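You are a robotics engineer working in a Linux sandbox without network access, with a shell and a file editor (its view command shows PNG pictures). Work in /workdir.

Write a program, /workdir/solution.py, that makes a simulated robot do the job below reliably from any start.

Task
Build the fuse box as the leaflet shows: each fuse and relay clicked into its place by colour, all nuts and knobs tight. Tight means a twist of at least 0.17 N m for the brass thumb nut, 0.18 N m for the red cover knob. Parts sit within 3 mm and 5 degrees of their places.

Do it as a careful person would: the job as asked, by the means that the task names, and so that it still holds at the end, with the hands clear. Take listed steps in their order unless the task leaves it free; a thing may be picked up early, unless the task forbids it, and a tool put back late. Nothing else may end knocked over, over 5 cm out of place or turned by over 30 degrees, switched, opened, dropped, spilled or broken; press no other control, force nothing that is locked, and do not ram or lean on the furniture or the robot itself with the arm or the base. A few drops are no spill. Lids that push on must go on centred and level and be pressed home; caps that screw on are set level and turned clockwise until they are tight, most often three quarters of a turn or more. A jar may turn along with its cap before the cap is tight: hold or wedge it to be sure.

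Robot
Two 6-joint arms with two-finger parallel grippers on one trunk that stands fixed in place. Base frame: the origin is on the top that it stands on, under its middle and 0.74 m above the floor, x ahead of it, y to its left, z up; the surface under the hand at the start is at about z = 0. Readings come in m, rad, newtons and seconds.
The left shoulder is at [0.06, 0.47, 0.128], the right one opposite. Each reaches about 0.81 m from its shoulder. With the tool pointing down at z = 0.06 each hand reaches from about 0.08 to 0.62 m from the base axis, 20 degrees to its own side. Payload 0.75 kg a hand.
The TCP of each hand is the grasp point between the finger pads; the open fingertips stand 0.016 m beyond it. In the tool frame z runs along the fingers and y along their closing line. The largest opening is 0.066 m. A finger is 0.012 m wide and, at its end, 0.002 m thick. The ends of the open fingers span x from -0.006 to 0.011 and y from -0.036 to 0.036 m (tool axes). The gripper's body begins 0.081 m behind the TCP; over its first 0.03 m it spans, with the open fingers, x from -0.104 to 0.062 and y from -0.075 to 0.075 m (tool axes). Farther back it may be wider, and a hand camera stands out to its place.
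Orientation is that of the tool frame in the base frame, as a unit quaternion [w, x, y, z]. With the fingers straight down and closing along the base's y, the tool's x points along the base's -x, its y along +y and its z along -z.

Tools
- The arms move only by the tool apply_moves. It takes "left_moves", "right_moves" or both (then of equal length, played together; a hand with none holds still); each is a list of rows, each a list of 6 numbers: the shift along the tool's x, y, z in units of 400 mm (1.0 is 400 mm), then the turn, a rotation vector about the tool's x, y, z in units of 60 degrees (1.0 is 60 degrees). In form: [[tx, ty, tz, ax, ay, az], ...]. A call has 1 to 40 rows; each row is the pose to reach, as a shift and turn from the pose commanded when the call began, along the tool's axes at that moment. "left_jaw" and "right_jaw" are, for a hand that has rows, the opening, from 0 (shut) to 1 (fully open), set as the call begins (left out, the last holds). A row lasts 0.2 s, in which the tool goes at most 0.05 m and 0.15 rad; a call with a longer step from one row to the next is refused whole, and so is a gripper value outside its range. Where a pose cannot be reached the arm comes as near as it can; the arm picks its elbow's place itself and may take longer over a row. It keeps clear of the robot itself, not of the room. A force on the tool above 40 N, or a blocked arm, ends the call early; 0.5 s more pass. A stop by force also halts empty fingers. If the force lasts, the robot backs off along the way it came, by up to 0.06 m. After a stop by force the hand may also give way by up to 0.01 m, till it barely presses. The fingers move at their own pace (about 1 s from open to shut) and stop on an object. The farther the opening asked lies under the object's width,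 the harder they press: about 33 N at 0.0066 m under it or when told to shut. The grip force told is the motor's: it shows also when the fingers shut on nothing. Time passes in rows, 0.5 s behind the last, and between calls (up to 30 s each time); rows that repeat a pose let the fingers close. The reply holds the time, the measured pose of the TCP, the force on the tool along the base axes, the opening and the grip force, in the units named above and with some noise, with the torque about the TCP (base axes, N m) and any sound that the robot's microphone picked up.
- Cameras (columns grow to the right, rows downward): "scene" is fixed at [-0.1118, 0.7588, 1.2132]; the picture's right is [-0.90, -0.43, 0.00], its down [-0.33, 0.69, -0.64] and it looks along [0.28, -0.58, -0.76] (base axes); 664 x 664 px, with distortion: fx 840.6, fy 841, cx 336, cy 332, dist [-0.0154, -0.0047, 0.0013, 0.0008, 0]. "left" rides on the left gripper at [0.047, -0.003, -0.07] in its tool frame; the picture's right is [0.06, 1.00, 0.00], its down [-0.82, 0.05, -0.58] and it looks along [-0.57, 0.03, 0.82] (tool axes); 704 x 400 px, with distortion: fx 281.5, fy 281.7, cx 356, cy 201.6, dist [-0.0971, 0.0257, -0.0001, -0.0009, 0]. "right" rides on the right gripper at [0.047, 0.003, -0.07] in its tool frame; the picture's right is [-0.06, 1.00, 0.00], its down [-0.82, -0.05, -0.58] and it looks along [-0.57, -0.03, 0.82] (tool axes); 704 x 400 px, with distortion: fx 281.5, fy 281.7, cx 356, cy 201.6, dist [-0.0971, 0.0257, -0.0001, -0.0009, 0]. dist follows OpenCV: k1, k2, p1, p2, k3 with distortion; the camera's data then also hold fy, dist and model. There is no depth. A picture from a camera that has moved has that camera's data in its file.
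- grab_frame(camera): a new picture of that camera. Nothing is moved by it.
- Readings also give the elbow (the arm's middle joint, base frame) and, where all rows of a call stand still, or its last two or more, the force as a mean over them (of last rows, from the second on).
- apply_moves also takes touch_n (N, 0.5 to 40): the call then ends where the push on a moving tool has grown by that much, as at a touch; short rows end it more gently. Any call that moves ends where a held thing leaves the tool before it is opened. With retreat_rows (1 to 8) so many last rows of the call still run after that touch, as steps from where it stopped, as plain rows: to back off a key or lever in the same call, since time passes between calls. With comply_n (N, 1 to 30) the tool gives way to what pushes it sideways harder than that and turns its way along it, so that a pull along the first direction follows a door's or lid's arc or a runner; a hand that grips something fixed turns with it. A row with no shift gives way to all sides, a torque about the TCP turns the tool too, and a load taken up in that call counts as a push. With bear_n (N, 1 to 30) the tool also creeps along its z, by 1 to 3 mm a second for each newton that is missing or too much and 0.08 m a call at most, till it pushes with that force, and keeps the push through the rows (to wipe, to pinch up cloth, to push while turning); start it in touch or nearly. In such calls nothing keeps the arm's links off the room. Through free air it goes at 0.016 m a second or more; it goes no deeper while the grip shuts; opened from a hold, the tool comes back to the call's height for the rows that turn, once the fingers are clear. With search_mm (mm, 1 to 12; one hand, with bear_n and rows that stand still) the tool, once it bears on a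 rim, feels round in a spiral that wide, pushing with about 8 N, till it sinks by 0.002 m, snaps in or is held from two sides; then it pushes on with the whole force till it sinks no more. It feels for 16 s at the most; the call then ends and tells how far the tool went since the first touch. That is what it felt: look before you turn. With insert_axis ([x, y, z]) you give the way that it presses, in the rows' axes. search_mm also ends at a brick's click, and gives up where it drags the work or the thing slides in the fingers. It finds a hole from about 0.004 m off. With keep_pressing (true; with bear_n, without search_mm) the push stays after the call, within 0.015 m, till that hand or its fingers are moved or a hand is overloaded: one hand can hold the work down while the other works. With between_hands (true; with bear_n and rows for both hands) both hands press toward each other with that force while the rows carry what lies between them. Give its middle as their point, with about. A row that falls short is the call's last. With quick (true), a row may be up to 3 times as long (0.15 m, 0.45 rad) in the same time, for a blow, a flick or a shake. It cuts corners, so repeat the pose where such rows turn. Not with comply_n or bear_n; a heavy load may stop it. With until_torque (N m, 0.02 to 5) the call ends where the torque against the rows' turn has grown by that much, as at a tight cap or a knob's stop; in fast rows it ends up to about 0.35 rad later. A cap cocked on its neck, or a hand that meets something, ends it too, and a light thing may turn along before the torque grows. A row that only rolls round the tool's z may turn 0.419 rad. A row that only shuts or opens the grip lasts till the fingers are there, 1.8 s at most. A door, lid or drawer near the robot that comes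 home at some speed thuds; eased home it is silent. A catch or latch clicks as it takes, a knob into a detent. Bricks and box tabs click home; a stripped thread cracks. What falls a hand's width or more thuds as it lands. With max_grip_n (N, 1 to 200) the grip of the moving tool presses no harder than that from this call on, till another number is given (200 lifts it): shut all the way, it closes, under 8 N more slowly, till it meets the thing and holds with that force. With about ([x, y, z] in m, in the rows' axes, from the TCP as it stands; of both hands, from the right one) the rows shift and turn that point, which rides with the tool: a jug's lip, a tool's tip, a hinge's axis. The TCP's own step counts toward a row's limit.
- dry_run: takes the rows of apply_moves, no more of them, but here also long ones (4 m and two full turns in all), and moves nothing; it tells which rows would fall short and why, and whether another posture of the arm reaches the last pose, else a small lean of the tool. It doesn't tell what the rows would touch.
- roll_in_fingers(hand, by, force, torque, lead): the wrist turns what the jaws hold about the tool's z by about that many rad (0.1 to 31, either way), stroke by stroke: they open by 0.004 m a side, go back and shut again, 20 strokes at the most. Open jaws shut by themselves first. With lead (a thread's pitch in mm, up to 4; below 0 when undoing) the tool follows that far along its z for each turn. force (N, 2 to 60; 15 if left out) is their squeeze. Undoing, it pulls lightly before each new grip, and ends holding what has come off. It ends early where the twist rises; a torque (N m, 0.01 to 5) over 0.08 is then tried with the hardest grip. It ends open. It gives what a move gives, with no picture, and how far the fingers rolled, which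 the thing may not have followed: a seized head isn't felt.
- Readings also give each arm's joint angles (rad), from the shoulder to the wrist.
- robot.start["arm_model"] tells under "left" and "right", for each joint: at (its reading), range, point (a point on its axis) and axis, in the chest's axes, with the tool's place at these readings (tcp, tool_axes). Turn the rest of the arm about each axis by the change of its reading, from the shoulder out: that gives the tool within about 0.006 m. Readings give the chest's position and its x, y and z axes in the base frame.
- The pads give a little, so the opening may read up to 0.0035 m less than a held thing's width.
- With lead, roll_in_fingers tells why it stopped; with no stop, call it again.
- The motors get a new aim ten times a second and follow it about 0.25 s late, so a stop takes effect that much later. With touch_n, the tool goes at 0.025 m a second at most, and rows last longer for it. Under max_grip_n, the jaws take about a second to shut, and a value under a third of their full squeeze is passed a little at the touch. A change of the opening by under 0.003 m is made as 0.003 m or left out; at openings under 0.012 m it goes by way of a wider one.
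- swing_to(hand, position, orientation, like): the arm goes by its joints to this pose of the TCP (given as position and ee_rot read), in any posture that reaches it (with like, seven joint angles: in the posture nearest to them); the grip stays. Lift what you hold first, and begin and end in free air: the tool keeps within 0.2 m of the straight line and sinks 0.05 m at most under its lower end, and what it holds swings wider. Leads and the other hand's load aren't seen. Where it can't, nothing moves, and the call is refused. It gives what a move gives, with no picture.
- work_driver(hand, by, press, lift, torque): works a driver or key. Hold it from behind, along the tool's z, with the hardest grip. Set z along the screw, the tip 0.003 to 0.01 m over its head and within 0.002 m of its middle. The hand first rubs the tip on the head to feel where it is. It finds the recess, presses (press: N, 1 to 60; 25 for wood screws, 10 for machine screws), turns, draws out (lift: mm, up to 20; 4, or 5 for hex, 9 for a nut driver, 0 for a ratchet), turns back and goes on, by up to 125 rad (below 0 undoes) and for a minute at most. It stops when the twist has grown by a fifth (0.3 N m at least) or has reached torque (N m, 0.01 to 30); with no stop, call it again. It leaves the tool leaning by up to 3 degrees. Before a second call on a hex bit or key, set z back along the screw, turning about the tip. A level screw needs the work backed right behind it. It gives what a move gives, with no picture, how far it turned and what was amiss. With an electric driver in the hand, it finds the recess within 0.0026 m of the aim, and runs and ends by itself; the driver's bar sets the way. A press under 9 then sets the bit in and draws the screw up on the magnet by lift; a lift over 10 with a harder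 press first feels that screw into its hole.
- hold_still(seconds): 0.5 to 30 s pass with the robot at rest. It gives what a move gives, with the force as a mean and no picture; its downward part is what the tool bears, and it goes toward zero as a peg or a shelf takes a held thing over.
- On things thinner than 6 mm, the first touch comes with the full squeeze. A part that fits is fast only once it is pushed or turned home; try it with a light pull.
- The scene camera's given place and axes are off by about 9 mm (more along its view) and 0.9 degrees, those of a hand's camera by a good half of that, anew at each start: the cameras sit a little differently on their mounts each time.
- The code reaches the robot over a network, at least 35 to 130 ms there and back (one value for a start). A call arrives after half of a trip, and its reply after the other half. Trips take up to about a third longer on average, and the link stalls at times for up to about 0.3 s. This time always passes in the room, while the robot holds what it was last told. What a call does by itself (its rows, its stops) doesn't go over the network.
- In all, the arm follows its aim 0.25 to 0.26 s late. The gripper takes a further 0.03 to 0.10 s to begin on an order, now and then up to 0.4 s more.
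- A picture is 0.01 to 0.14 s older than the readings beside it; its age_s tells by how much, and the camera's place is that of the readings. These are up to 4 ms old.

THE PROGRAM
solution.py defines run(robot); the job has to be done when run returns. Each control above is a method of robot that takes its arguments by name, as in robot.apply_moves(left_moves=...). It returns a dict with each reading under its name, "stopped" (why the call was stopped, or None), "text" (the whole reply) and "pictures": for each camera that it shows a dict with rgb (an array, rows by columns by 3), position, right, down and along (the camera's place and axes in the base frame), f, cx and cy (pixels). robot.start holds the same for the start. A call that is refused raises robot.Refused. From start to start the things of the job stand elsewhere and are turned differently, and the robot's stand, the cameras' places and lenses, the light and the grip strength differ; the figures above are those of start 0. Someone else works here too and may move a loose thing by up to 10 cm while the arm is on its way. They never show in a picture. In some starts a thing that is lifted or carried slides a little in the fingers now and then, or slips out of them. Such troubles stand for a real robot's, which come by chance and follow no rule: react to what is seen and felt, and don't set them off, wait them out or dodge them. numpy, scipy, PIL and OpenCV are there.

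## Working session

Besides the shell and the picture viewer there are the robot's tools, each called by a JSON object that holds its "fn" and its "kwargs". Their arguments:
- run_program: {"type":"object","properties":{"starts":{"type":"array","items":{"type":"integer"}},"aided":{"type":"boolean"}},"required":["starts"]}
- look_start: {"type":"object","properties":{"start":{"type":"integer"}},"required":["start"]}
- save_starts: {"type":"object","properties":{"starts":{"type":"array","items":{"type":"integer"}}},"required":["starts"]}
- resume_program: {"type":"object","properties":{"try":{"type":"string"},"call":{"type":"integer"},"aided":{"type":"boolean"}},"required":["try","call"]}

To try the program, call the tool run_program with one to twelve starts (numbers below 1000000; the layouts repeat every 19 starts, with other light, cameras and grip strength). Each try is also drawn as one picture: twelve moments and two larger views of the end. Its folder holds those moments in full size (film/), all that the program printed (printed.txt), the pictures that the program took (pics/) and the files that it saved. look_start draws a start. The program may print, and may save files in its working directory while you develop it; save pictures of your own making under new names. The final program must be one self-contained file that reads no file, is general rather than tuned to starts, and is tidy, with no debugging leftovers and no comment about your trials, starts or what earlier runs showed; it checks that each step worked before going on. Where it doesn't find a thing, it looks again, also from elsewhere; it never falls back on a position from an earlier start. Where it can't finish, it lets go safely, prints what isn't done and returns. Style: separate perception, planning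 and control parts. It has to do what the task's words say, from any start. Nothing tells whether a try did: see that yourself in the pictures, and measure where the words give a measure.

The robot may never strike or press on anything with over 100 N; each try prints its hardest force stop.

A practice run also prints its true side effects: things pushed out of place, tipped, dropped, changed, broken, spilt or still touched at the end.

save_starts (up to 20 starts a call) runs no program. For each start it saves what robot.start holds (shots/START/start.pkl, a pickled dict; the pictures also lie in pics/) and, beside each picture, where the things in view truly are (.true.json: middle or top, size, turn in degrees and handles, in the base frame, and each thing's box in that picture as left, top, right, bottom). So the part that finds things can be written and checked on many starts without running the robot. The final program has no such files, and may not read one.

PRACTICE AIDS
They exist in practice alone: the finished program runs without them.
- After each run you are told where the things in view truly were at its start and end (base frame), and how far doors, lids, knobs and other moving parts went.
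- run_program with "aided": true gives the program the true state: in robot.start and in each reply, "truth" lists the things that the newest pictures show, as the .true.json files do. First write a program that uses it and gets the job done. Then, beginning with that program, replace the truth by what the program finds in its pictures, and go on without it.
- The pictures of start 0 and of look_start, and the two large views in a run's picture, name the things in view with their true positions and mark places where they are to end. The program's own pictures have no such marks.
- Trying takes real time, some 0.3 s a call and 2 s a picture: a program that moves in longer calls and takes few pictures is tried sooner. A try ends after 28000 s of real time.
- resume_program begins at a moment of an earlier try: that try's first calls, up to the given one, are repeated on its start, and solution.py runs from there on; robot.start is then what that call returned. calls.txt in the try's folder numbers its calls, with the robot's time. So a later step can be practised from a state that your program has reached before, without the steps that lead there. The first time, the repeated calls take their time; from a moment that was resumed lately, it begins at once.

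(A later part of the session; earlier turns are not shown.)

```bash
cd /workdir; cat src/g_planning.py
```

```text
# ======================================================================================
# Planning
# ======================================================================================

LEANS = -np.arange(0, 41, 4) * DEG
STEEPEST = 52 * DEG  # lean of a hand that lays a part down
WELL_BENT = 0.95  # rad; a straighter elbow makes the arm less exact


@dataclass(eq=False)
class Part:
    kind: Kind
    pose: np.ndarray  # where it last lay
    seat: np.ndarray = None  # its pose in the box's frame, once it is there
    astray: bool = False  # it has to be searched for
    missed: bool = False  # the fingers have just shut beside it
    passed: bool = False  # one arm has laid it down for the other
    fast: bool = False  # it has clicked in or is tight
    draws: list = field(default_factory=list)  # the directions in which it has been slid


@dataclass
class Bench:
    """What is known of the work place."""
    fixtures: dict = field(default_factory=dict)
    parts: list = field(default_factory=list)

    @property
    def box(self):
        return self.fixtures["box"]

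    def pose_of(self, part):
        return part.pose if part.seat is None else self.box @ part.seat

    def loose(self, kind):
        return [part for part in self.parts if part.kind is kind and part.seat is None]

    def floor_at(self, point):
        """The height of the table or of the large thing under a point."""
        bodies = [FIXTURES[name][0].moved(levelled(pose, 0)) for name, pose in self.fixtures.items()]
        bodies += [Solid(levelled(cover.pose, 0), LID_SIZE) for cover in self.loose(COVER)]
        return max((body.size[2] for body in bodies if body.distance([np.r_[point[:2], MM]]) < 0),
                   default=0.0)

    def solids(self, without=None):
        fixed = [solid.moved(pose) for name, pose in self.fixtures.items() for solid in FIXTURES[name]]
        return TRUNK + PEDESTALS + fixed + [solid for part in self.parts if part is not without
                                            for solid in solids_of(part.kind, self.pose_of(part))]


def plausibility(kind, pose, solids):
    """1 for a part that rests flat on something; less if it floats, is sunk in, leans or balances."""
    gaps = [min(points[:, 2].min(), clearance(points, solids))
            for points in map(Solid.points, solids_of(kind, pose))]
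    slant = abs(wrapped(tilt_of(pose), np.pi / 2)) if kind.round else np.arccos(min(1, abs(pose[2, :3]).max()))
    doubts = [0.6 * ramp(max(min(gaps), -gaps[0]), 2.5 * MM, 12 * MM),
              0.25 * ramp(-min(gaps), 3 * MM, 6 * MM),
              0.15 * ramp(slant, 2 * DEG, 6 * DEG),
              0.5 * ramp(-points_of(kind, pose)[:, 2].min(), 5 * MM, 9 * MM),
              0.25 * (kind in FUSES.values() and pose[2, 2] < -0.9)]
    return np.prod(1 - np.array(doubts))


def leeway(arm, points):
    """How far points that ride with a hand stay from the robot itself and from the leaflet."""
    from_foot = np.linalg.norm(points - arm.chain.shoulder * [1, 1, 0], axis=1).min() - FOOT_ZONE
    return min(from_foot, clearance(points, arm.shunned) - 10 * MM)


def reaches(arm, hand, ease=0.0, opening=WIDEST / 2, room=0.0):
    return leeway(arm, carry(hand, gripper_points(opening))) > room and arm.chain.ease(hand) > ease


def skyline(points, solids, margin):
    """The height of whatever stands under each point or within a margin of it."""
    tops = np.zeros(len(points))
    for solid in solids:
        heights = solid.points()[:, 2]
        near = solid.distance(points * [1, 1, 0] + heights.mean() * Z) < margin
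        tops[near] = np.maximum(tops[near], heights.max())
    return tops


def raised(arm, poses, load, solids, margin=10 * MM):
    """Every other pose of a way, lifted so that the points riding with the tool pass over everything."""
    sweep = np.vstack([carry(pose, load) for pose in poses])
    tops = skyline(sweep, [solid for solid in solids if solid is not POLE], margin)
    if apart(poses[0], poses[-1]) > 0.08:
        tops = np.maximum(tops, COVER.height)
    rises = (tops + margin - sweep[:, 2]).reshape(len(poses), -1).max(1)
    lowest = np.array([pose[2, 3] for pose in poses])
    heights = np.maximum(lowest, maximum_filter1d(lowest + rises, 5))
    heights = np.minimum(np.maximum.accumulate(heights), np.maximum.accumulate(heights[::-1])[::-1])
    waypoints = []
    for pose, rise in list(zip(poses, heights - lowest))[::2]:
        while rise > 0 and arm.chain.ease(shift(z=rise) @ pose) < -0.03:
            rise = max(0, rise - 5 * MM)
        waypoints.append(shift(z=rise) @ pose)
    return waypoints


def route(arm, goal, load, solids, berth=0.0):
    """Waypoints up, across and down: straight if it can be, else arched round the robot.

    Where it can, the tool stays a berth away from the middle of the arm's pedestal.
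    """
    chain, last = arm.chain, arm.chain.solve(goal)
    if last is None:
        raise OutOfReach("it is out of the arm's reach")
    shares = np.linspace(0, 1, 2 * int(max(steps_for(arm.pose, goal, 0.032, 0.12),
                                           abs(chain.swivel(arm.pose, goal)) / 0.2)) + 3)
    straight = [chain.between(arm.pose, goal, share) for share in shares]
    arched = [chain.truly(arm.joints + (last - arm.joints) * share)[0] for share in shares]
    choices = []
    for bulge, blend in product(np.arange(0, 0.11, 0.02), (0, 0.5, 1)):
        way = raised(arm, [shift(x=bulge * min(1, 4 * share, 4 - 4 * share)) @ between(first, second, blend)
                           for share, first, second in zip(shares, straight, arched)], load, solids)
        lack = -min((min(leeway(arm, carry(pose, load)) - 8 * MM, 0.1 * (chain.ease(pose) + 0.03))
                     for pose in way[1:-1]), default=0)
        closeness = np.mean([max(0, berth - apart(pose, frame(chain.shoulder))) for pose in way])
        detour = 0.1 * bulge + blend * MM
        choices.append((max(lack, 0) + 0.8 * closeness + detour, way + [goal]))
        if min(cost for cost, _ in choices) <= detour:
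            break
    return min(choices, key=lambda choice: choice[0])[1]


def viewpoint(arm, point, heading, distance, lean=0.0):
    """A pose within reach from which the camera sees the point between the fingertips."""
    camera, sight = origin(arm.mount), unit(FINGERTIP - origin(arm.mount)) * distance
    outwards = wrapped(arm.chain.bearing(point) - heading)
    options = (0, 0), (0, 10), (0, 20), (0.25, 0), (0.5, 20), (1, 20), (1, 35), (1, 50)
    for farther, swivel, (share, flatter) in product((1, 1.5), (0, 1, -1, 2, -2), options):
        hand = hand_pose((0, 0, 0), heading + swivel + share * outwards, lean - flatter * DEG)
        hand = frame(point - carry(hand, camera + farther * sight)) @ hand
        if reaches(arm, hand, opening=WIDEST):
            return hand
    raise Setback("it is too far away to be seen")


def search_spots(last, obstacles):
    """Places to look at for a part, from where it was last outwards."""
    near = np.clip(last + np.vstack([np.zeros(3), 0.1 * spokes(5)]), [0.05, -0.62, 0], [0.45, 0.6, 0])
    table = np.array(list(product(np.arange(0.02, 0.55, 0.16), np.arange(-0.64, 0.65, 0.16), [0.0])))
    far = [spot for spot in table if np.linalg.norm(near - spot, axis=1).min() > 0.06
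           and clearance([spot + 0.01 * Z], obstacles) > 0]
    return [*near, *sorted(far, key=lambda spot: np.linalg.norm(spot - last))]


def tip_for(kind):
    return ROLL_TIP if kind.shape == "nut" else FINGERTIP


def grip_on(kind, pose, heading, lean=0.0):
    """The hand's pose with its fingertips on a part."""
    hand = hand_pose((0, 0, 0), heading, lean)
    if not kind.round:
        hand = frame(axes=(pose @ inverse(levelled(pose)) @ hand)[:3, :3])
    tips = carry(pose, (kind.height - kind.grip_depth) * Z)
    low_corner = min(-lean / (12 * DEG), 1) * 3 * MM * X * (kind is WASHER)
    return frame(tips - carry(hand, tip_for(kind) + low_corner)) @ hand


def grips_on(arm, kind, pose, heading, lean, ease=0.0):
    """The grips from which the arm can lift a part; only a round one may change its heading much."""
    headings = heading + np.arange(0, 360, 15) * DEG if kind.round else [yaw_of(alike(pose, heading))]
    lift = shift(z=POST_SIZE[2] + 15 * MM - pose[2, 3])
    grips = (grip_on(kind, pose, way, lean) for way in headings)
    return (grip for grip in grips if reaches(arm, grip, ease) and reaches(arm, lift @ grip))


def bend_to_take(arm, part, heading, lean=0.0):
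    """How far the elbow is bent when the arm takes a part so; 0 if it cannot."""
    grip = next(grips_on(arm, part.kind, part.pose, heading, lean, 0.05), None)
    return 0.0 if grip is None else arm.chain.solve(grip)[2]


def nearest_first(arms, part):
    """The arms by their distance from a part; fuses and relays are rather the right arm's."""
    point = origin(part.pose) - 0.08 * Y * (part.kind.shape == "block")
    return sorted(arms, key=lambda arm: np.linalg.norm(point - arm.chain.shoulder))


def easiest_take(arms, part):
    """Arm, heading and lean for taking a part wherever it lies, as upright as can be."""
    swivels = [0] if part.kind.round else [0, np.pi]
    for least, lean, arm, swivel in product((WELL_BENT, 0), LEANS, nearest_first(arms, part), swivels):
        heading = arm.chain.bearing(origin(part.pose)) + swivel
        if bend_to_take(arm, part, heading, lean) > least:
            return arm, heading, lean
    raise OutOfReach(f"the {part.kind.name} is out of reach")


def room_for(grip, opening, solids):
    return clearance(carry(shift(z=2 * MM) @ grip, gripper_points(opening)), solids)


def roomiest_grip(arm, part, heading, lean, solids):
    """The grip on a part that leaves the fingers most room, and the opening to come with."""
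    choices = []
    for grip, play in product(grips_on(arm, part.kind, part.pose, heading, lean), mm(10, 7, 4.5)):
        opening = part.kind.size[1] + play
        room = min(room_for(grip, opening, solids), 2 * MM) + play / 5
        choices.append((room / MM - 0.3 * abs(wrapped(heading_of(grip) - heading)), grip, opening))
    if not choices:
        raise OutOfReach(f"the {part.kind.name} is out of reach")
    return max(choices, key=lambda choice: choice[0])[1:]


@dataclass
class Way:
    """Which arm mounts a part, how it leans, and the part's pose in the box's frame."""
    arm: Arm
    lean: float
    seat: np.ndarray
    direct: bool  # the arm can take the part so from where it lies


def best_way(arms, step, part, box):
    """The way with least lean and stretch, and without a change of hands if it can be."""
    choices = []
    handy = step.kind.shape not in ("block", "cover") and not part.passed  # worth passing on
    for arm, (rank, facing) in product(arms, enumerate(step.facings)):
        seat = level(*step.seat, facing * DEG)
        heading, mounted = yaw_of(box @ seat), Part(step.kind, box @ seat)
        stretch = np.linalg.norm(origin(mounted.pose) - arm.chain.shoulder)
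        wound = abs(wrapped(heading - arm.chain.bearing(origin(mounted.pose))))
        for lean in LEANS[:1] if step.kind.round else LEANS:
            grip = grip_on(step.kind, mounted.pose, heading, lean)
            mounting = reaches(arm, grip, 0.05) and bend_to_take(arm, mounted, heading, lean)
            if not mounting:
                continue
            taking = bend_to_take(arm, part, heading, lean)
            direct = taking > (WELL_BENT if handy else 0)
            straightness = max(0, WELL_BENT - min(mounting, taking if direct else mounting))
            cost = (10 * (stretch - lean + straightness) + 0.2 * rank + (wound > 2.4)
                    + (0 if direct else 1 if handy else 100))
            choices.append((cost, Way(arm, lean, seat, direct)))
            if direct and not straightness:
                break
    if not choices:
        raise Setback("neither arm reaches its place")
    return min(choices, key=lambda choice: choice[0])[1]


def stands(part):
    """Whether a part is upright enough to be taken and mounted as it is."""
    return part.kind is COVER or is_upright(part.pose, (6 if part.kind.round else 20) * DEG)


def slant_of(hold):
    """The hand's lean at which a held part is upright."""
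    return wrapped(-np.pi - np.arctan2(hold[0, 2], hold[2, 2]))


def slant_between(grip, pose):
    """How far a part is from upright in the fingers when it is gripped so."""
    return np.arccos(np.clip(-grip[:3, 2] @ pose[:3, 2], -1, 1))


def righting(kind, slant):
    """For a part held at a slant: the quarter turns from upright at which it can be laid down,
    the hand's lean that lays it flat, and a lesser one from which it still tips that way."""
    slacks = (25, 10, 25) if kind.shape == "nut" else (0, 25, 25) if kind.shape == "block" else (25, 25, 25)
    for quarters, slack in enumerate(np.array(slacks) * DEG):
        lean = slant - np.sign(slant) * quarters * np.pi / 2
        if abs(lean) - slack < STEEPEST:
            return quarters, lean, np.sign(lean) * max(min(abs(lean), 15 * DEG), abs(lean) - slack)


def side_grips(part):
    """Grips across a part that lies any way up, each with the part's width there."""
    kind, pose = part.kind, part.pose
    if not kind.round:
        ways = [(side * pose[:3, axis], kind.size[axis]) for axis in (1, 0) for side in (1, -1)]
    else:
        across = unit(np.cross(Z, pose[:3, 2] + 1e-6))
        ways = [(turn(pose[:3, 2], angle * DEG)[:3, :3] @ across, kind.size[1]) for angle in range(0, 360, 30)]
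    floor = solids_of(kind, pose)[0].points()[:, 2].min()
    heights = [*np.maximum(kind.height - mm(6, 2.5), kind.height / 2)] + [-MM] * (kind is MAIN_FUSE)
    for (way, width), lean, height in product(ways, np.arange(-40, 41, 10) * DEG, heights):
        if abs(way[2]) < 0.72 and (height > 0 or pose[2, 2] < -0.7):
            down = unit(way * way[2] - Z)
            hand = frame(axes=np.column_stack([np.cross(way, down), way, down])) @ turn(Y, lean)
            hand = frame(carry(pose, height * Z) - carry(hand, PINCH)) @ hand
            yield shift(z=max(0, floor + MM - carry(hand, FINGER_END)[:, 2].min())) @ hand, width


def righting_grip(arms, part, solids):
    """Arm, grip and opening for taking a fallen part so that it can be laid down more upright."""
    choices = []
    solids = solids + solids_of(part.kind, part.pose)[1:]
    for (grip, width), play in product(side_grips(part), mm(10, 5)):
        points = carry(shift(z=MM) @ grip, gripper_points(width + play))
        room = min(clearance(points, solids), points[30:, 2].min() - 4 * MM, 2 * MM) + play / 5
        slant = slant_between(grip, part.pose)
        quarters, _, lean = righting(part.kind, slant)
        effort = slant if turns_in_fingers(part.kind, slant, width) else 4 * quarters + lean ** 2
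        crosswise = width != part.kind.size[1]
        on_strap = part.kind is MAIN_FUSE and quarters and not crosswise  # it would not stand so
        choices.append((effort + tilt_of(grip) ** 2 + crosswise + 9 * on_strap - room / MM, grip, width + play))
    for _, grip, opening in sorted(choices, key=lambda choice: choice[0]):
        for arm in nearest_first(arms, part):
            if works_at(arm, grip, opening):
                return arm, grip, opening
    raise OutOfReach(f"the {part.kind.name} is out of reach")


def works_at(arm, hand, opening):
    return (reaches(arm, hand, 0.05, opening, 6 * MM) and reaches(arm, shift(z=0.09 - hand[2, 3]) @ hand)
            and arm.chain.solve(hand)[2] > 0.7 * WELL_BENT)


def has_room(arm, hand, opening, solids):
    body = gripper_points(opening)
    points = carry(hand, body)
    return (clearance(points, solids) > MM and clearance(points[body[:, 2] < -0.02], solids) > 7 * MM
            and works_at(arm, hand, opening))


def way_out(arm, part, solids):
    """The shift that gets a part to where it has more room; rather a new one than one that was tried."""
    body = solids_of(part.kind, part.pose)[0].points()
    points = points_of(part.kind, part.pose) * [1, 1, 0] + (body[:, 2].min() + 4 * MM) * Z
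    walls = [solid for solid in solids if solid.points()[:, 2].max() > points[0, 2]]

    def merit(way):
        rubbing = min(0, *(clearance(points + share * way, walls) for share in (0.15, 0.3, 0.5, 0.75, 1)))
        room = min(clearance(points + way, walls), leeway(arm, points + way) - 0.04, 0.02)
        stretch = abs(np.linalg.norm(body.mean(0) + way - arm.chain.shoulder) - 0.35)
        tried = sum(ramp(unit(way) @ draw, 0.7, 1) for draw in part.draws)
        return 4 * rubbing + room - 0.1 * (np.linalg.norm(way) + stretch) - 0.008 * tried

    def frees(way):
        with suppress(OutOfReach):
            _, grip, opening = righting_grip([arm], Part(part.kind, frame(way) @ part.pose), solids)
            return room_for(grip, opening, solids) > MM
        return False

    ways = sorted(np.vstack([length * spokes(24) for length in (0.02, 0.04, 0.07)]), key=merit, reverse=True)
    return next(filter(frees, ways[:20]), ways[0])


def drawing_hand(arm, part, way, solids):
    """The hand's pose with its fingertips on a part's top, from which it can slide it that way."""
    body = solids_of(part.kind, part.pose)[0].points()
    top = np.r_[body.mean(0)[:2], body[:, 2].max()]
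    rim = unit(way) * ((body - top) @ unit(way)).max()
    choices = []
    for share, lean, heading in product((0, 0.6), (0, 0.4, -0.4), np.arange(0, 360, 30) * DEG):
        hand = hand_pose((0, 0, 0), heading + len(part.draws), lean)
        hand = frame(top + share * rim - carry(hand, FINGERTIP)) @ hand
        room = min(room_for(shift(z=5 * MM) @ hand, 8 * MM, solids),
                   leeway(arm, carry(hand, gripper_points(8 * MM))), 8 * MM)
        choices.append((room / MM - 3 * share - abs(lean), hand))
    for least, (_, hand) in product((0.1, 0), sorted(choices, key=lambda choice: -choice[0])):
        if reaches(arm, hand, least, 8 * MM) and reaches(arm, frame(way) @ hand, opening=8 * MM):
            return hand
    raise Setback(f"the {part.kind.name} cannot be got at")


def free_spots(arms, solids):
    """Spots on the bare table; first those with most room that suit all these arms."""
    spots = np.array(list(product(np.arange(0.1, 0.41, 0.01), np.arange(-0.64, 0.4, 0.01), [0.003])))
    room = np.min([solid.distance(spots) - min(solid.size[2], 0.1) * 0.7 for solid in solids + arms[0].shunned], 0)
    stretch = np.max([abs(np.linalg.norm((spots - arm.chain.shoulder)[:, :2], axis=1) - 0.35) for arm in arms], 0)
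    costs = 0.3 * stretch - np.minimum(room, 0.05) + (stretch > 0.22) + (room < 10 * MM)
    while costs.min() < 0.5:
        spot = spots[costs.argmin()]
        costs[np.linalg.norm(spots - spot, axis=1) < 0.025] = 1
        yield spot * [1, 1, 0]


def turns_in_fingers(kind, slant, width):
    """Whether a part held so can be turned upright without laying it down; a fuse would not stand."""
    return kind in FUSES.values() and abs(slant) < 105 * DEG and width > 2 * kind.size[0]


def straightening(arm, hold, rack, solids):
    """Hand poses that turn a fuse upright in the fingers by pushing its blades against a wall
    of the rack, and the fuse's pose at the end."""
    slant, pinch, choices = slant_of(hold), carry(inverse(hold), PINCH), []
    tip = np.clip(slant, -55 * DEG, 55 * DEG)
    for quarter in range(4):
        depth, length = np.roll(RACK_SIZE[:2], quarter) / 2
        for along in np.arange(-length + 0.02, length - 0.015, 0.025):
            wall = rack @ turn(Z, quarter * np.pi / 2) @ shift(-depth, along, 7 * MM)
            hands = []
            for share, push in zip((1, 1, 0.75, 0.5, 0.25, 0), mm(-6, 0, 1, 1.5, 1.5, 1.5)):
                fuse = wall @ shift(push) @ turn(Z, np.pi * (slant < 0)) @ turn(Y, -tip * share) @ shift(z=BLADES)
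                hand = hand_pose((0, 0, 0), heading_of(fuse), (slant - tip) * share)
                hands.append(frame(carry(fuse, pinch) - carry(hand, PINCH)) @ hand)
            room = clearance([carry(wall, -0.04 * X)], solids)
            choices.append((arm.chain.ease(hands[0]) + 50 * room, hands, fuse))
    for _, hands, fuse in sorted(choices, key=lambda choice: -choice[0]):
        if all(has_room(arm, hand, arm.opening, solids) for hand in hands):
            return hands, fuse
    raise Setback("there is no room to turn it upright")


def lowered(hand, kind, hold, spot):
    """The hand's pose, shifted so that its part is at a spot and just down on the table."""
    lowest = min(points_of(kind, hand @ hold)[:, 2].min(), carry(hand, FINGER_END)[:, 2].min())
    return frame(spot - np.r_[carry(hand @ hold, kind.middle)[:2], lowest]) @ hand


def resting_place(arm, arms, kind, hold, solids):
    """The hand's pose for laying its part down as upright as can be."""
    quarters, exact, lean = righting(kind, slant_of(hold))
    passed_on = arm is arms[0] if kind.shape == "block" else not quarters and abs(lean) < 25 * DEG
    takers = arms if passed_on else [arm]

    def leads_on(laid, heading):
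        if not quarters:
            return all(bend_to_take(taker, laid, way) for taker in takers
                       for way in {heading, heading + np.pi * (kind.shape == "block")})
        with suppress(OutOfReach):
            _, grip, _ = righting_grip(takers, laid, solids)
            slant = slant_between(grip, laid.pose) + DEG
            return kind in FUSES.values() or righting(kind, slant)[0] < quarters
        return False

    swivels, roomy = np.array([0, -30, 30, -60, 60]) * DEG, []
    for about, spot, swivel in product((0, np.pi), free_spots(takers, solids), swivels):
        heading = heading_of(arm.pose) + about + swivel
        hand = lowered(hand_pose(spot, heading, lean), kind, hold, spot)
        laid = Part(kind, lowered(hand_pose(spot, heading, exact), kind, hold, spot) @ hold)
        if has_room(arm, hand, arm.opening + 9 * MM, solids):
            if leads_on(laid, heading):
                return hand
            roomy.append(hand)
    if not roomy:
        raise Setback("there is no room to lay it down")
    return roomy[0]


def next_probe(misses):
    """Where a hole most likely is, from the aim, when it was not at these offsets."""
    spots = np.array(list(product(*[np.arange(-12, 13) * 0.2 * MM] * 2, [0.0])))
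    odds = np.exp(-np.linalg.norm(spots * [1, 1.3, 1], axis=1) / (0.7 * MM))
    for miss in misses:
        odds *= 1 - 0.9 * np.exp(-(np.linalg.norm((spots - miss)[:, :2], axis=1) / (0.8 * MM)) ** 4)
    return spots[odds.argmax()]


def hang_ups(step):
    """Poses, from its seat, of a part that is caught on the tip of a stud or post."""
    poses = [shift(z=step.entry), shift(z=step.entry / 2)]
    if step.kind.span:
        holes = shift(z=LID_SIZE[2] if step.kind is COVER else STRAP_FOOT)
        poses += [poses[1] @ holes @ turn(Y, side * step.entry / 2 / step.kind.span) @ inverse(holes)
                  for side in (-1, 1)]
    return poses


def stroke_range(arm):
    """Between which angles the wrist can roll from where it is, clear of the trunk."""
    points, ends = gripper_points(WIDEST), []
    for sense, limit in zip((-1, 1), arm.chain.limits[5]):
        by = 0.0
        while sense * (limit - arm.rolled - by) > 0.2 and clearance(
                carry(arm.pose @ turn(Z, by + 0.1 * sense), points), arm.shunned) > 10 * MM:
            by += 0.1 * sense
        ends.append(by)
    return ends
```

```bash
cd /workdir; cat src/g_zhands.py src/h_survey.py
```

```text
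# ======================================================================================
# The job: handling
# ======================================================================================


def pinched(kind, in_tool):
    """The pose in the tool's frame that a part takes between the shut fingers."""
    pitch = np.arctan2(in_tool[0, 2], in_tool[2, 2])
    crosswise = not kind.round and abs(in_tool[1, 0]) > 0.7
    return frame(origin(in_tool) * [1, 0, 1]) @ turn(Y, pitch) @ turn(Z, crosswise * np.pi / 2)


class Hands:
    """The two arms, of which one at a time works in the middle, and the part that it holds."""

    def __init__(self, robot, bench):
        self.arms = self.left, self.right = Arm(robot, "left"), Arm(robot, "right")
        self.bench, self.working = bench, None
        self.part = self.hold = None  # the held part and its pose in the tool's frame

    def home(self, arm):
        return hand_pose(arm.chain.shoulder * [1, 0.94, 0] + [0.31, 0, 0.2], 0, 0.35)

    def begin(self):
        for arm in sorted(self.arms, key=lambda arm: abs(arm.reading[1, 3])):
            arm.swing(arm.chain.solve(shift(z=0.03) @ self.home(arm)))

    def park(self):
        if self.working:
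            self.travel(self.working, self.home(self.working))
            self.working = None

    def travel(self, arm, goal, opening=WIDEST):
        """Takes a hand to the goal above everything on the way; an empty one opens so far."""
        if self.working is not arm:
            self.park()
        self.working = arm
        if self.part:
            opening = None
            load = np.vstack([gripper_points(arm.opening), points_of(self.part.kind, self.hold)])
        else:
            load = gripper_points(max(opening, arm.opening))
        berth = FOOT_ZONE + 0.11 if self.part else 0.0  # what fell beside a pedestal could not be got back
        arm.move(*route(arm, goal, load, self.bench.solids(self.part), berth), opening=opening)

    @property
    def held_pose(self):
        return self.working.pose @ self.hold

    def hand_for(self, pose):
        """The hand's pose that puts the held part there."""
        return pose @ inverse(self.hold)

    def correct_depth(self, rise):
        """Takes the held part to be so much higher, on the camera's same line of sight."""
        sight = origin(self.hold) - origin(self.working.mount)
        self.hold = frame(sight * rise / (self.working.pose[2, :3] @ sight)) @ self.hold

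    def grasp(self, arm, part, grip, opening):
        kind = part.kind
        room = room_for(grip, opening, self.bench.solids(part))
        note('  room', round(room * 1000, 1))  #DEV
        if room < (MM if part.missed else -2.5 * MM):
            raise OutOfReach("the fingers have no room round it")
        self.travel(arm, shift(z=kind.grip_depth + 12 * MM) @ grip, opening)
        arm.dip(grip, tip_for(kind), 2 * MM if kind is WASHER else 0, within=0.8 * MM)
        lying = part.pose
        if kind is WASHER and lying[2, 3] < self.bench.floor_at(origin(lying)) + 3 * MM:
            arm.sink(FINGERTIP, lying[2, 3] - 8 * MM)
            arm.move(shift(z=arm.pose[2, 3] - grip[2, 3] - MM) @ grip, push=3)
            lying = levelled(lying, carry(arm.pose, FINGERTIP)[2])
        arm.shut(LIGHT_SQUEEZE if kind is WASHER else FULL_SQUEEZE)
        note('  grasp', kind.name, 'tips', (carry(arm.pose, tip_for(kind)) - carry(grip, tip_for(kind))) * 1000, 'w', arm.opening, arm.reply[arm.side + '_grip_force'])  #DEV
        part.missed = not arm.holds(kind)
        if part.missed:
            arm.open_to(opening)
            part.astray = True
            raise Setback(f"the fingers missed the {kind.name}")
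        self.part, self.hold = part, pinched(kind, inverse(arm.pose) @ lying)
        arm.move(shift(z=18 * MM) @ arm.pose, speed=0.04)

    def draw_out(self, part):
        """Slides a part out of a corner with the fingertips pressing lightly on it."""
        arm, solids = nearest_first(self.arms, part)[0], self.bench.solids(part)
        way = way_out(arm, part, solids)
        part.astray, part.missed = True, False
        part.draws.append(unit(way))
        start = drawing_hand(arm, part, way, solids)
        note('  DRAW', arm.side, way * 1000, round(heading_of(start) / DEG), round(lean_of(start) / DEG))  #DEV
        self.travel(arm, shift(z=15 * MM) @ start, 12 * MM if part.kind.round else 5 * MM)
        arm.settle(shift(z=5 * MM) @ start, FINGERTIP, MM, 2 * MM)
        arm.move(shift(z=-3 * MM) @ start, speed=0.02)
        pressing = shift(z=arm.pose[2, 3] - start[2, 3] - 2.5 * MM) @ start
        note('  touched', gap(start, arm.pose)[:3] * 1000, arm.reply[arm.side + '_contact_force'])  #DEV
        arm.move(pressing, frame(way) @ pressing, speed=0.02)

    def straighten(self):
        """Turns the held fuse upright between the fingers."""
        arm, part = self.working, self.part
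        hands, upright = straightening(arm, self.hold, self.bench.fixtures["rack"], self.bench.solids(part))
        self.travel(arm, shift(z=10 * MM) @ hands[0])
        part.pose = self.held_pose
        arm.dip(hands[0], PINCH, 0, within=MM)
        arm.shut(SLACK_SQUEEZE)
        arm.look()  #DEV
        arm.move(*hands[1:], speed=0.015)
        note('  straightened', P6(upright), round(slant_of(self.hold) / DEG), gap(hands[-1], arm.pose)[:3] * 1000, arm.reply[arm.side + '_contact_force'], arm.reply[arm.side + '_grip_force']); arm.look()  #DEV
        arm.shut()
        self.hold = inverse(hands[-1]) @ upright
        arm.move(frame((origin(hands[0]) - origin(hands[1])) + 15 * MM * Z) @ hands[-1], speed=0.04)

    def set_down(self, hand):
        """Lays the held part on the table."""
        arm, part = self.working, self.part
        self.travel(arm, shift(z=15 * MM) @ hand)
        arm.move(hand, speed=0.04)
        note('  laid', part.kind.name, P6(self.held_pose), 'lean', round(lean_of(hand) / DEG), arm.reply[arm.side + '_contact_force'])  #DEV
        self.let_go()
        part.pose = levelled(part.pose, 0)
        self.withdraw()

    def let_go(self, seat=None):
        part, self.part = self.part, None
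        part.pose, part.seat = self.held_pose, seat
        self.working.open_to(self.working.opening + 9 * MM)

    def withdraw(self):
        """Lifts the hand straight up over everything."""
        arm = self.working
        rise = max(POST_SIZE[2] + 8 * MM - carry(arm.pose, FINGERTIP)[2], 0)
        arm.move(shift(z=rise + 5 * MM) @ arm.pose, speed=0.1)
        arm.steady()

    def notice_loss(self):
        if self.part and not self.working.holds(self.part.kind):
            share = min(1.0, 0.04 / (apart(self.held_pose, self.part.pose) + MM))
            self.part.pose, self.part.astray = levelled(between(self.held_pose, self.part.pose, share), 0), True
            self.part = None


# ======================================================================================
# The job: looking round
# ======================================================================================

FULL_TURN = np.arange(0, 360, 3) * DEG
HALF_TURN = FULL_TURN[:60]
LANDMARKS = {"box": box_model, "rack": rack_model, "tray": tray_model, "cover": model_of(COVER)}


def find_landmark(view, name, scales=(1.0,)):
    """The best fit of a large thing anywhere below the camera."""
    middle, span = carry(view.hand, -0.04 * X) * [1, 1, 0], 0.24
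    if name == "box":
        guesses = propose_box(view, middle, span, FULL_TURN, scales)
    elif name == "cover":
        guesses = propose_cover(view, middle, span, HALF_TURN, scales)
    else:
        size = RACK_SIZE if name == "rack" else TRAY_SIZE
        guesses = [guess @ turn(Z, angle) for angle in (0, np.pi)
                   for guess in propose_plate(view, size, middle, span, HALF_TURN, scales)]
    return best_fit([view], LANDMARKS[name], guesses, spread_of(3, 6, 2.5, 2))


def find_fallen_cover(views, middle):
    """The best fit of the cover, which may lie askew on other things."""
    guesses = [guess @ turn(Y, tip * DEG) for view in views for tip in (-12, 0, 12)
               for guess in propose_cover(view, middle, 0.2, HALF_TURN, (1, 1.07, 1.14, 1.21))]
    rough = best_fit(views, LANDMARKS["cover"], guesses, spread_of(6, 8, 8, 3))
    return fit_model(views, LANDMARKS["cover"], rough.pose, spread_of(3, 4, 4, 2))


def is_sure(fit):
    return fit.share > 0.7 and fit.matched > 85


class Lookout:
    """Finds the things of the job with the hands' cameras and keeps the arms calibrated."""

    def __init__(self, bench, hands):
        self.bench, self.hands = bench, hands
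        self.sightings, self.places, self.overviews = [], {}, []

    def find_camera(self, arm):
        views, home = [], self.hands.home(arm)
        for index in range(9):
            aside = shift(-0.015 * index, -0.04 * index * home[1, 3], -0.04)
            self.hands.travel(arm, aside @ home, WIDEST / (1 + index % 2))
            views.append(arm.look())
            mount = find_mount(views, arm.mount) if len(views) > 2 else None
            if mount is not None:
                note(arm.side, 'mount', untwist(inverse(arm.mount) @ mount) * 1000, origin(mount) * 1000)  #DEV
                arm.mount = mount
                return
        raise Setback(f"the {arm.side} camera does not show its fingers")

    def view_of(self, arm, point, heading, distance, lean=0.0):
        hand, solids = viewpoint(arm, point, heading, distance, lean), self.bench.solids(self.hands.part)
        while clearance(carry(hand, gripper_points(WIDEST)), solids) < 6 * MM:
            hand = shift(z=10 * MM) @ hand
        with suppress(OutOfReach):
            self.hands.travel(arm, hand)
        return arm.look()

    def record(self, arm, view, name, fit):
        pose = alike(fit.pose, yaw_of(self.bench.box)) if name in ("cover", "tray") else fit.pose
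        doubt = spread_of(0.5, 3, 0.6, 0.3) if name == "tray" else spread_of(0.2, 0.2, 0.06, 0.06)
        self.sightings.append(Sighting(arm.chain, view.joints, name, inverse(view.hand) @ pose,
                                       fit.covariance + np.diag(doubt ** 2)))
        before, self.places = self.places, calibrate(self.sightings)
        for part in self.bench.parts:
            under = "cover" if part.kind is COVER else "rack"
            part.pose = self.places[under] @ inverse(before[under]) @ part.pose
        self.bench.fixtures.update({name: self.places[name] for name in FIXTURES if name in self.places})
        note('sight', arm.side, name, P6(fit.pose), round(fit.matched), round(fit.share, 2), 'chi', calibrate.last.std().round(2))  #DEV

    def seek(self, arm, name, distances):
        """Looks over the arm's half of the table until the thing is seen."""
        side = np.sign(arm.chain.shoulder[1])
        for x, y in product((0.27, 0.37, 0.17), distances):
            view = self.view_of(arm, np.array([x, side * y, 0]), -side * np.pi / 2, 0.29, 0.35)
            fit = find_landmark(view, name, (0.92, 0.96, 1, 1.04, 1.08))
            if is_sure(fit):
                return self.record(arm, view, name, fit)
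            note('not seen', name, P6(fit.pose), round(fit.matched), round(fit.share, 2))  #DEV
        raise Setback(f"the {name} was not found")

    def circle_round(self, arm, name, stances):
        """Views a large thing from several sides, which also calibrates the arm."""
        views, side = [], np.sign(arm.chain.shoulder[1])
        for heading, lean, distance in stances:
            view = self.view_of(arm, origin(self.places[name]), -side * heading * DEG, distance, lean * DEG)
            fit = fit_model([view], LANDMARKS[name], self.places[name], spread_of(4, 4, 1.5, 1.5))
            if not is_sure(fit):
                fit = find_landmark(view, name, (0.92, 0.96, 1, 1.04, 1.08))
            if is_sure(fit):
                self.record(arm, view, name, fit)
            else: note('missed', name, P6(fit.pose), round(fit.matched), round(fit.share, 2))  #DEV
            views.append(view)
        for view in views:
            arm.orient(view)
        self.overviews += views
        return views

    def survey_right(self):
        arm = self.hands.right
        self.find_camera(arm)
        self.seek(arm, "box", (0.13, 0.25, 0.02))
        self.circle_round(arm, "box", ((170, 10, 0.24), (90, 0, 0.22), (20, 25, 0.24), (-40, 0, 0.24)))
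        self.seek(arm, "rack", (0.42, 0.3, 0.55))
        views = self.circle_round(arm, "rack", ((0, 20, 0.26), (-60, 10, 0.22), (90, 0, 0.2)))
        for family in (FUSES, RELAYS):
            kinds = [step.kind for step in STEPS if step.kind in family.values()]
            poses = slots_for(kinds[0], self.bench.fixtures["rack"])
            self.bench.parts += map(Part, sort_by_colour(views, poses, kinds), poses)
        note([p.kind.name for p in self.bench.parts])  #DEV

    def survey_left(self):
        arm = self.hands.left
        self.find_camera(arm)
        self.circle_round(arm, "box", ((90, 10, 0.27), (130, 0, 0.23), (50, 0, 0.23)))
        self.seek(arm, "cover", (0.2, 0.32, 0.08))
        self.circle_round(arm, "cover", ((170, 15, 0.25), (-50, 0, 0.25)))
        self.bench.parts.append(Part(COVER, self.places["cover"]))
        self.seek(arm, "tray", (0.2, 0.32, 0.08))
        views = self.circle_round(arm, "tray", ((-60, 0, 0.23), (0, 20, 0.25), (150, 10, 0.22), (90, 20, 0.21)))
        for kind, count in ((MAIN_FUSE, 1), (KNOB, 2), (NUT, 2), (WASHER, 2)):
            for pose in self.discover(views, kind, origin(self.bench.fixtures["tray"]))[:count]:
                self.bench.parts.append(Part(kind, pose))
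                note(kind.name, P6(pose))  #DEV

    def survey(self):
        self.survey_right()
        self.survey_left()
        leaflet, self.overviews = find_leaflet(self.overviews), []
        if leaflet is not None:
            note('leaflet', P6(leaflet))  #DEV
            self.hands.left.shunned = self.hands.right.shunned = TRUNK + [LEAFLET.moved(leaflet)]

    def discover(self, views, kind, middle, astray=None, least=25):
        """Poses of the parts of a kind near a point, other than those that are known; best first."""
        bench = self.bench
        solids = [solid for solid in bench.solids(astray) if solid.size is not PEG_SIZE]
        solids += self.hands.right.shunned
        known = [solid for part in bench.parts if part is not astray and part.kind is not COVER
                 for solid in solids_of(part.kind, bench.pose_of(part))]

        def is_possible(point):
            return (np.hypot(*(point - middle)[:2]) < 0.16 and point[2] < 0.095
                    and clearance([point], known) > MM and clearance([point], solids) > -7 * MM)

        def merit(fit):
            is_racked = any(steps_for(alike(slot, yaw_of(fit.pose)), fit.pose, 2.5 * MM, 4 * DEG) < 1
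                            for slot in slots_for(kind, bench.fixtures["rack"]))
            return fit.score * fit.share * (1.3 if is_racked else plausibility(kind, fit.pose, solids))

        fits = [fit for guesses in propose_parts(views, kind, middle, bench.floor_at, is_possible)
                for fit in fits_any_way_up(views, kind, guesses)]
        fits += [fit_at_rest(views, kind, fit.pose, bench.floor_at(carry(fit.pose, kind.middle))) for fit in fits]
        if kind is WASHER:
            fits += [fit_model(views, model_of(kind), guess, spread_of(2, 0.6, 2, 6))
                     for guess in washers_at_pegs(bench.fixtures["tray"]) if is_possible(origin(guess))]
        found = []
        for fit in sorted(fits, key=merit, reverse=True):
            if (merit(fit) > least and is_possible(carry(fit.pose, kind.middle))
                    and has_its_colour(views, kind, fit.pose)):
                is_flipped = kind is WASHER and fit.pose[2, 2] < 0
                pose = fit.pose @ shift(z=kind.height) @ turn(X, np.pi) if is_flipped else fit.pose
                found.append(levelled(pose) if is_upright(pose, 7 * DEG) else pose)
                known.append(Solid(fit.pose @ shift(z=-3 * MM), kind.size + 6 * MM * Z, kind.round))
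                note('   discovered', kind.name, carry(fit.pose, kind.middle) * 1000, fit.pose[2, :3], round(fit.matched), round(fit.share, 2), round(merit(fit)))  #DEV
        self.fits = [(merit(fit), fit) for fit in sorted(fits, key=merit, reverse=True)][:30]  #DEV
        return found

    def nearest_arm(self, point):
        return min(self.hands.arms, key=lambda arm: np.linalg.norm(point - arm.chain.shoulder))

    def look_over(self, arm, spot):
        """Looks at the table round a spot, in case the cover has been moved there."""
        heading = heading_of(arm.pose)
        for cover in self.bench.loose(COVER):
            if apart(cover.pose, frame(spot)) > 0.35:
                return
            view = self.view_of(arm, carry(level(*spot[:2], 0, heading), 0.04 * X), heading, 0.25, 10 * DEG)
            fit = find_landmark(view, "cover")
            note('  look over', P6(fit.pose), round(fit.matched), round(fit.share, 2))  #DEV
            if fit.share > 0.7 and fit.matched > 55 and apart(fit.pose, cover.pose) > 10 * MM:
                cover.pose = self.places["cover"] = levelled(fit.pose, 0)

    def views_round(self, spot, swivels, distance, lean):
        arm = self.nearest_arm(spot)
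        return [self.view_of(arm, spot, arm.chain.bearing(spot) + swivel * DEG, distance, lean)
                for swivel in swivels]

    def candidates(self, part, middle):
        """Poses of a missing part near a point, as they show from close by."""
        if part.kind is COVER:
            fit = find_fallen_cover(self.views_round(middle, (-50, 50), 0.275, 12 * DEG), middle)
            note('   cover?', P6(fit.pose), round(fit.matched), round(fit.share, 2))  #DEV
            yield from [fit.pose] * is_sure(fit)
            return
        views = self.views_round(middle, (-100, 0, 100), 0.22, 10 * DEG)
        for pose in self.discover(views, part.kind, middle, part, least=4)[:2]:
            spot = carry(pose, part.kind.middle)
            yield from self.discover(self.views_round(spot, (110, 0, -110), 0.16, 0), part.kind, spot, part)

    def search(self, part):
        """Looks for a part round where it was last, and then all over the table."""
        for middle in search_spots(origin(part.pose), self.hands.right.shunned + PEDESTALS):
            with suppress(Setback):
                for pose in self.candidates(part, middle):
                    part.pose, part.astray, part.passed = pose, False, False
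                    return
        raise Setback(f"the {part.kind.name} was not found")

    def locate(self, arm, part, grip):
        """Takes a close look at a loose part from near a grip, and updates its pose."""
        kind, heading = part.kind, heading_of(grip)
        stances, spread = [(heading, 0)], spread_of(2, 0.4 if kind.shape in ("block", "washer") else 1.2, 0.3, 2)
        upright = is_upright(part.pose, 6 * DEG)
        if not upright:
            stances, spread = [(heading + 60 * DEG, 0), (heading, 0.7 * lean_of(grip))], spread_of(2, 2, 3, 3)
        views = [self.view_of(arm, carry(part.pose, kind.height * Z), way, 0.19 if kind is COVER else 0.135,
                              lean + 10 * DEG) for way, lean in stances]
        guesses = [frame(offset) @ part.pose for offset in (np.zeros(3), *4 * MM * spokes(5))]
        fit = best_fit(views, model_of(kind, upright), guesses, spread)
        note('locate', kind.name, P6(fit.pose), gap(part.pose, fit.pose)[:3] * 1000, round(fit.matched), round(fit.share, 2))  #DEV
        if fit.share < (0.3 if kind.base or kind.shape == "block" and upright else 0.5) or fit.matched < 17:
            part.astray = True
            raise Setback(f"the {kind.name} is not where it was")
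        part.pose = fit.pose

    def see_hold(self, view):
        """Updates how the held part sits in the fingers."""
        kind = self.hands.part.kind
        if kind is COVER:
            view.hide_glare()
        fit = fit_held(view, kind, self.hands.hold)
        note('  hold', P6(inverse(view.hand @ self.hands.hold) @ fit.pose), round(fit.matched), round(fit.share, 2))  #DEV
        if fit.share < (0.2 if kind is WASHER else 0.35):  # bare metal mirrors the dark gripper
            self.hands.part.astray = True
            raise Setback("it does not show in the fingers")
        self.hands.hold = inverse(view.hand) @ fit.pose

    def assembly(self, view):
        mounted = [(part.kind, part.seat) for part in self.bench.parts if part.seat is not None]
        held = [(self.hands.part.kind, inverse(self.bench.box) @ view.hand @ self.hands.hold)] if self.hands.part else []
        if any(kind is COVER for kind, _ in mounted + held):
            view.hide_glare()
        return assembly_model(mounted, held)

    def see_box(self, view):
        """Updates the box's pose from a close picture."""
        fit = fit_model([view], self.assembly(view), levelled(self.bench.box, 0), spread_of(1.8, 0.5, 0.45, 0.6))
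        note('  box', P6(fit.pose), P6(inverse(self.bench.box) @ fit.pose)[[0, 1, 5]], round(fit.matched), round(fit.share, 2))  #DEV
        if fit.share > 0.45 and fit.matched > 20:
            self.bench.fixtures["box"] = fit.pose
            return True
        return False

    def see_pillar(self, view):
        """Shifts the box's pose so that it is most exact at the post under the hand."""
        fit = fit_model([view], pillar_model, self.bench.box, spread_of(1.2, 0.01, 0.001, 0.001))
        note('  pillar', P6(inverse(self.bench.box) @ fit.pose)[:2], round(fit.share, 2))  #DEV
        if fit.share > 0.75:
            self.bench.fixtures["box"] = between(self.bench.box, fit.pose, 0.75)

    def find_box(self, arm):
        """Looks for the box from farther off."""
        for swivel in (0, 50, -50):
            middle = origin(self.bench.box)
            view = self.view_of(arm, middle, arm.chain.bearing(middle) + swivel * DEG, 0.29, 15 * DEG)
            guesses = [self.bench.box, *propose_box(view, middle, 0.15, FULL_TURN, [1.0])]
            fit = best_fit([view], self.assembly(view), guesses, spread_of(4, 1, 0.4, 2))
            note('  find box', P6(fit.pose), round(fit.matched), round(fit.share, 2))  #DEV
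            if fit.share > 0.45 and fit.score > 45:
                self.bench.fixtures["box"] = fit.pose
                return
        raise Setback("the box was not found")

    def see_on_box(self, arm, kind, seats):
        """Near which of these poses in the box's frame a part shows best; None if it does not."""
        best, view = Fit(None), arm.look()
        for swivel in (60, -120, None):
            if not self.see_box(view):
                self.find_box(arm)
            fits = [fit_model([view], model_of(kind), self.bench.box @ seat, spread_of(0.6, 1, 1, 1)) for seat in seats]
            fit = max(fits, key=lambda fit: fit.share + 0.12 * (fit is fits[0]))
            note('  seated?', kind.name, P6(inverse(self.bench.box @ seats[0]) @ fit.pose), round(fit.matched), [round(f.share, 2) for f in fits])  #DEV
            if fit.share > max(best.share, 0.5):
                best = replace(fit, pose=inverse(self.bench.box) @ fit.pose)
            if best.share > 0.68 or swivel is None:
                return best.pose
            view = self.view_of(arm, origin(self.bench.box @ seats[0]), heading_of(arm.pose) + swivel * DEG,
                                0.16 + kind.span)
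```

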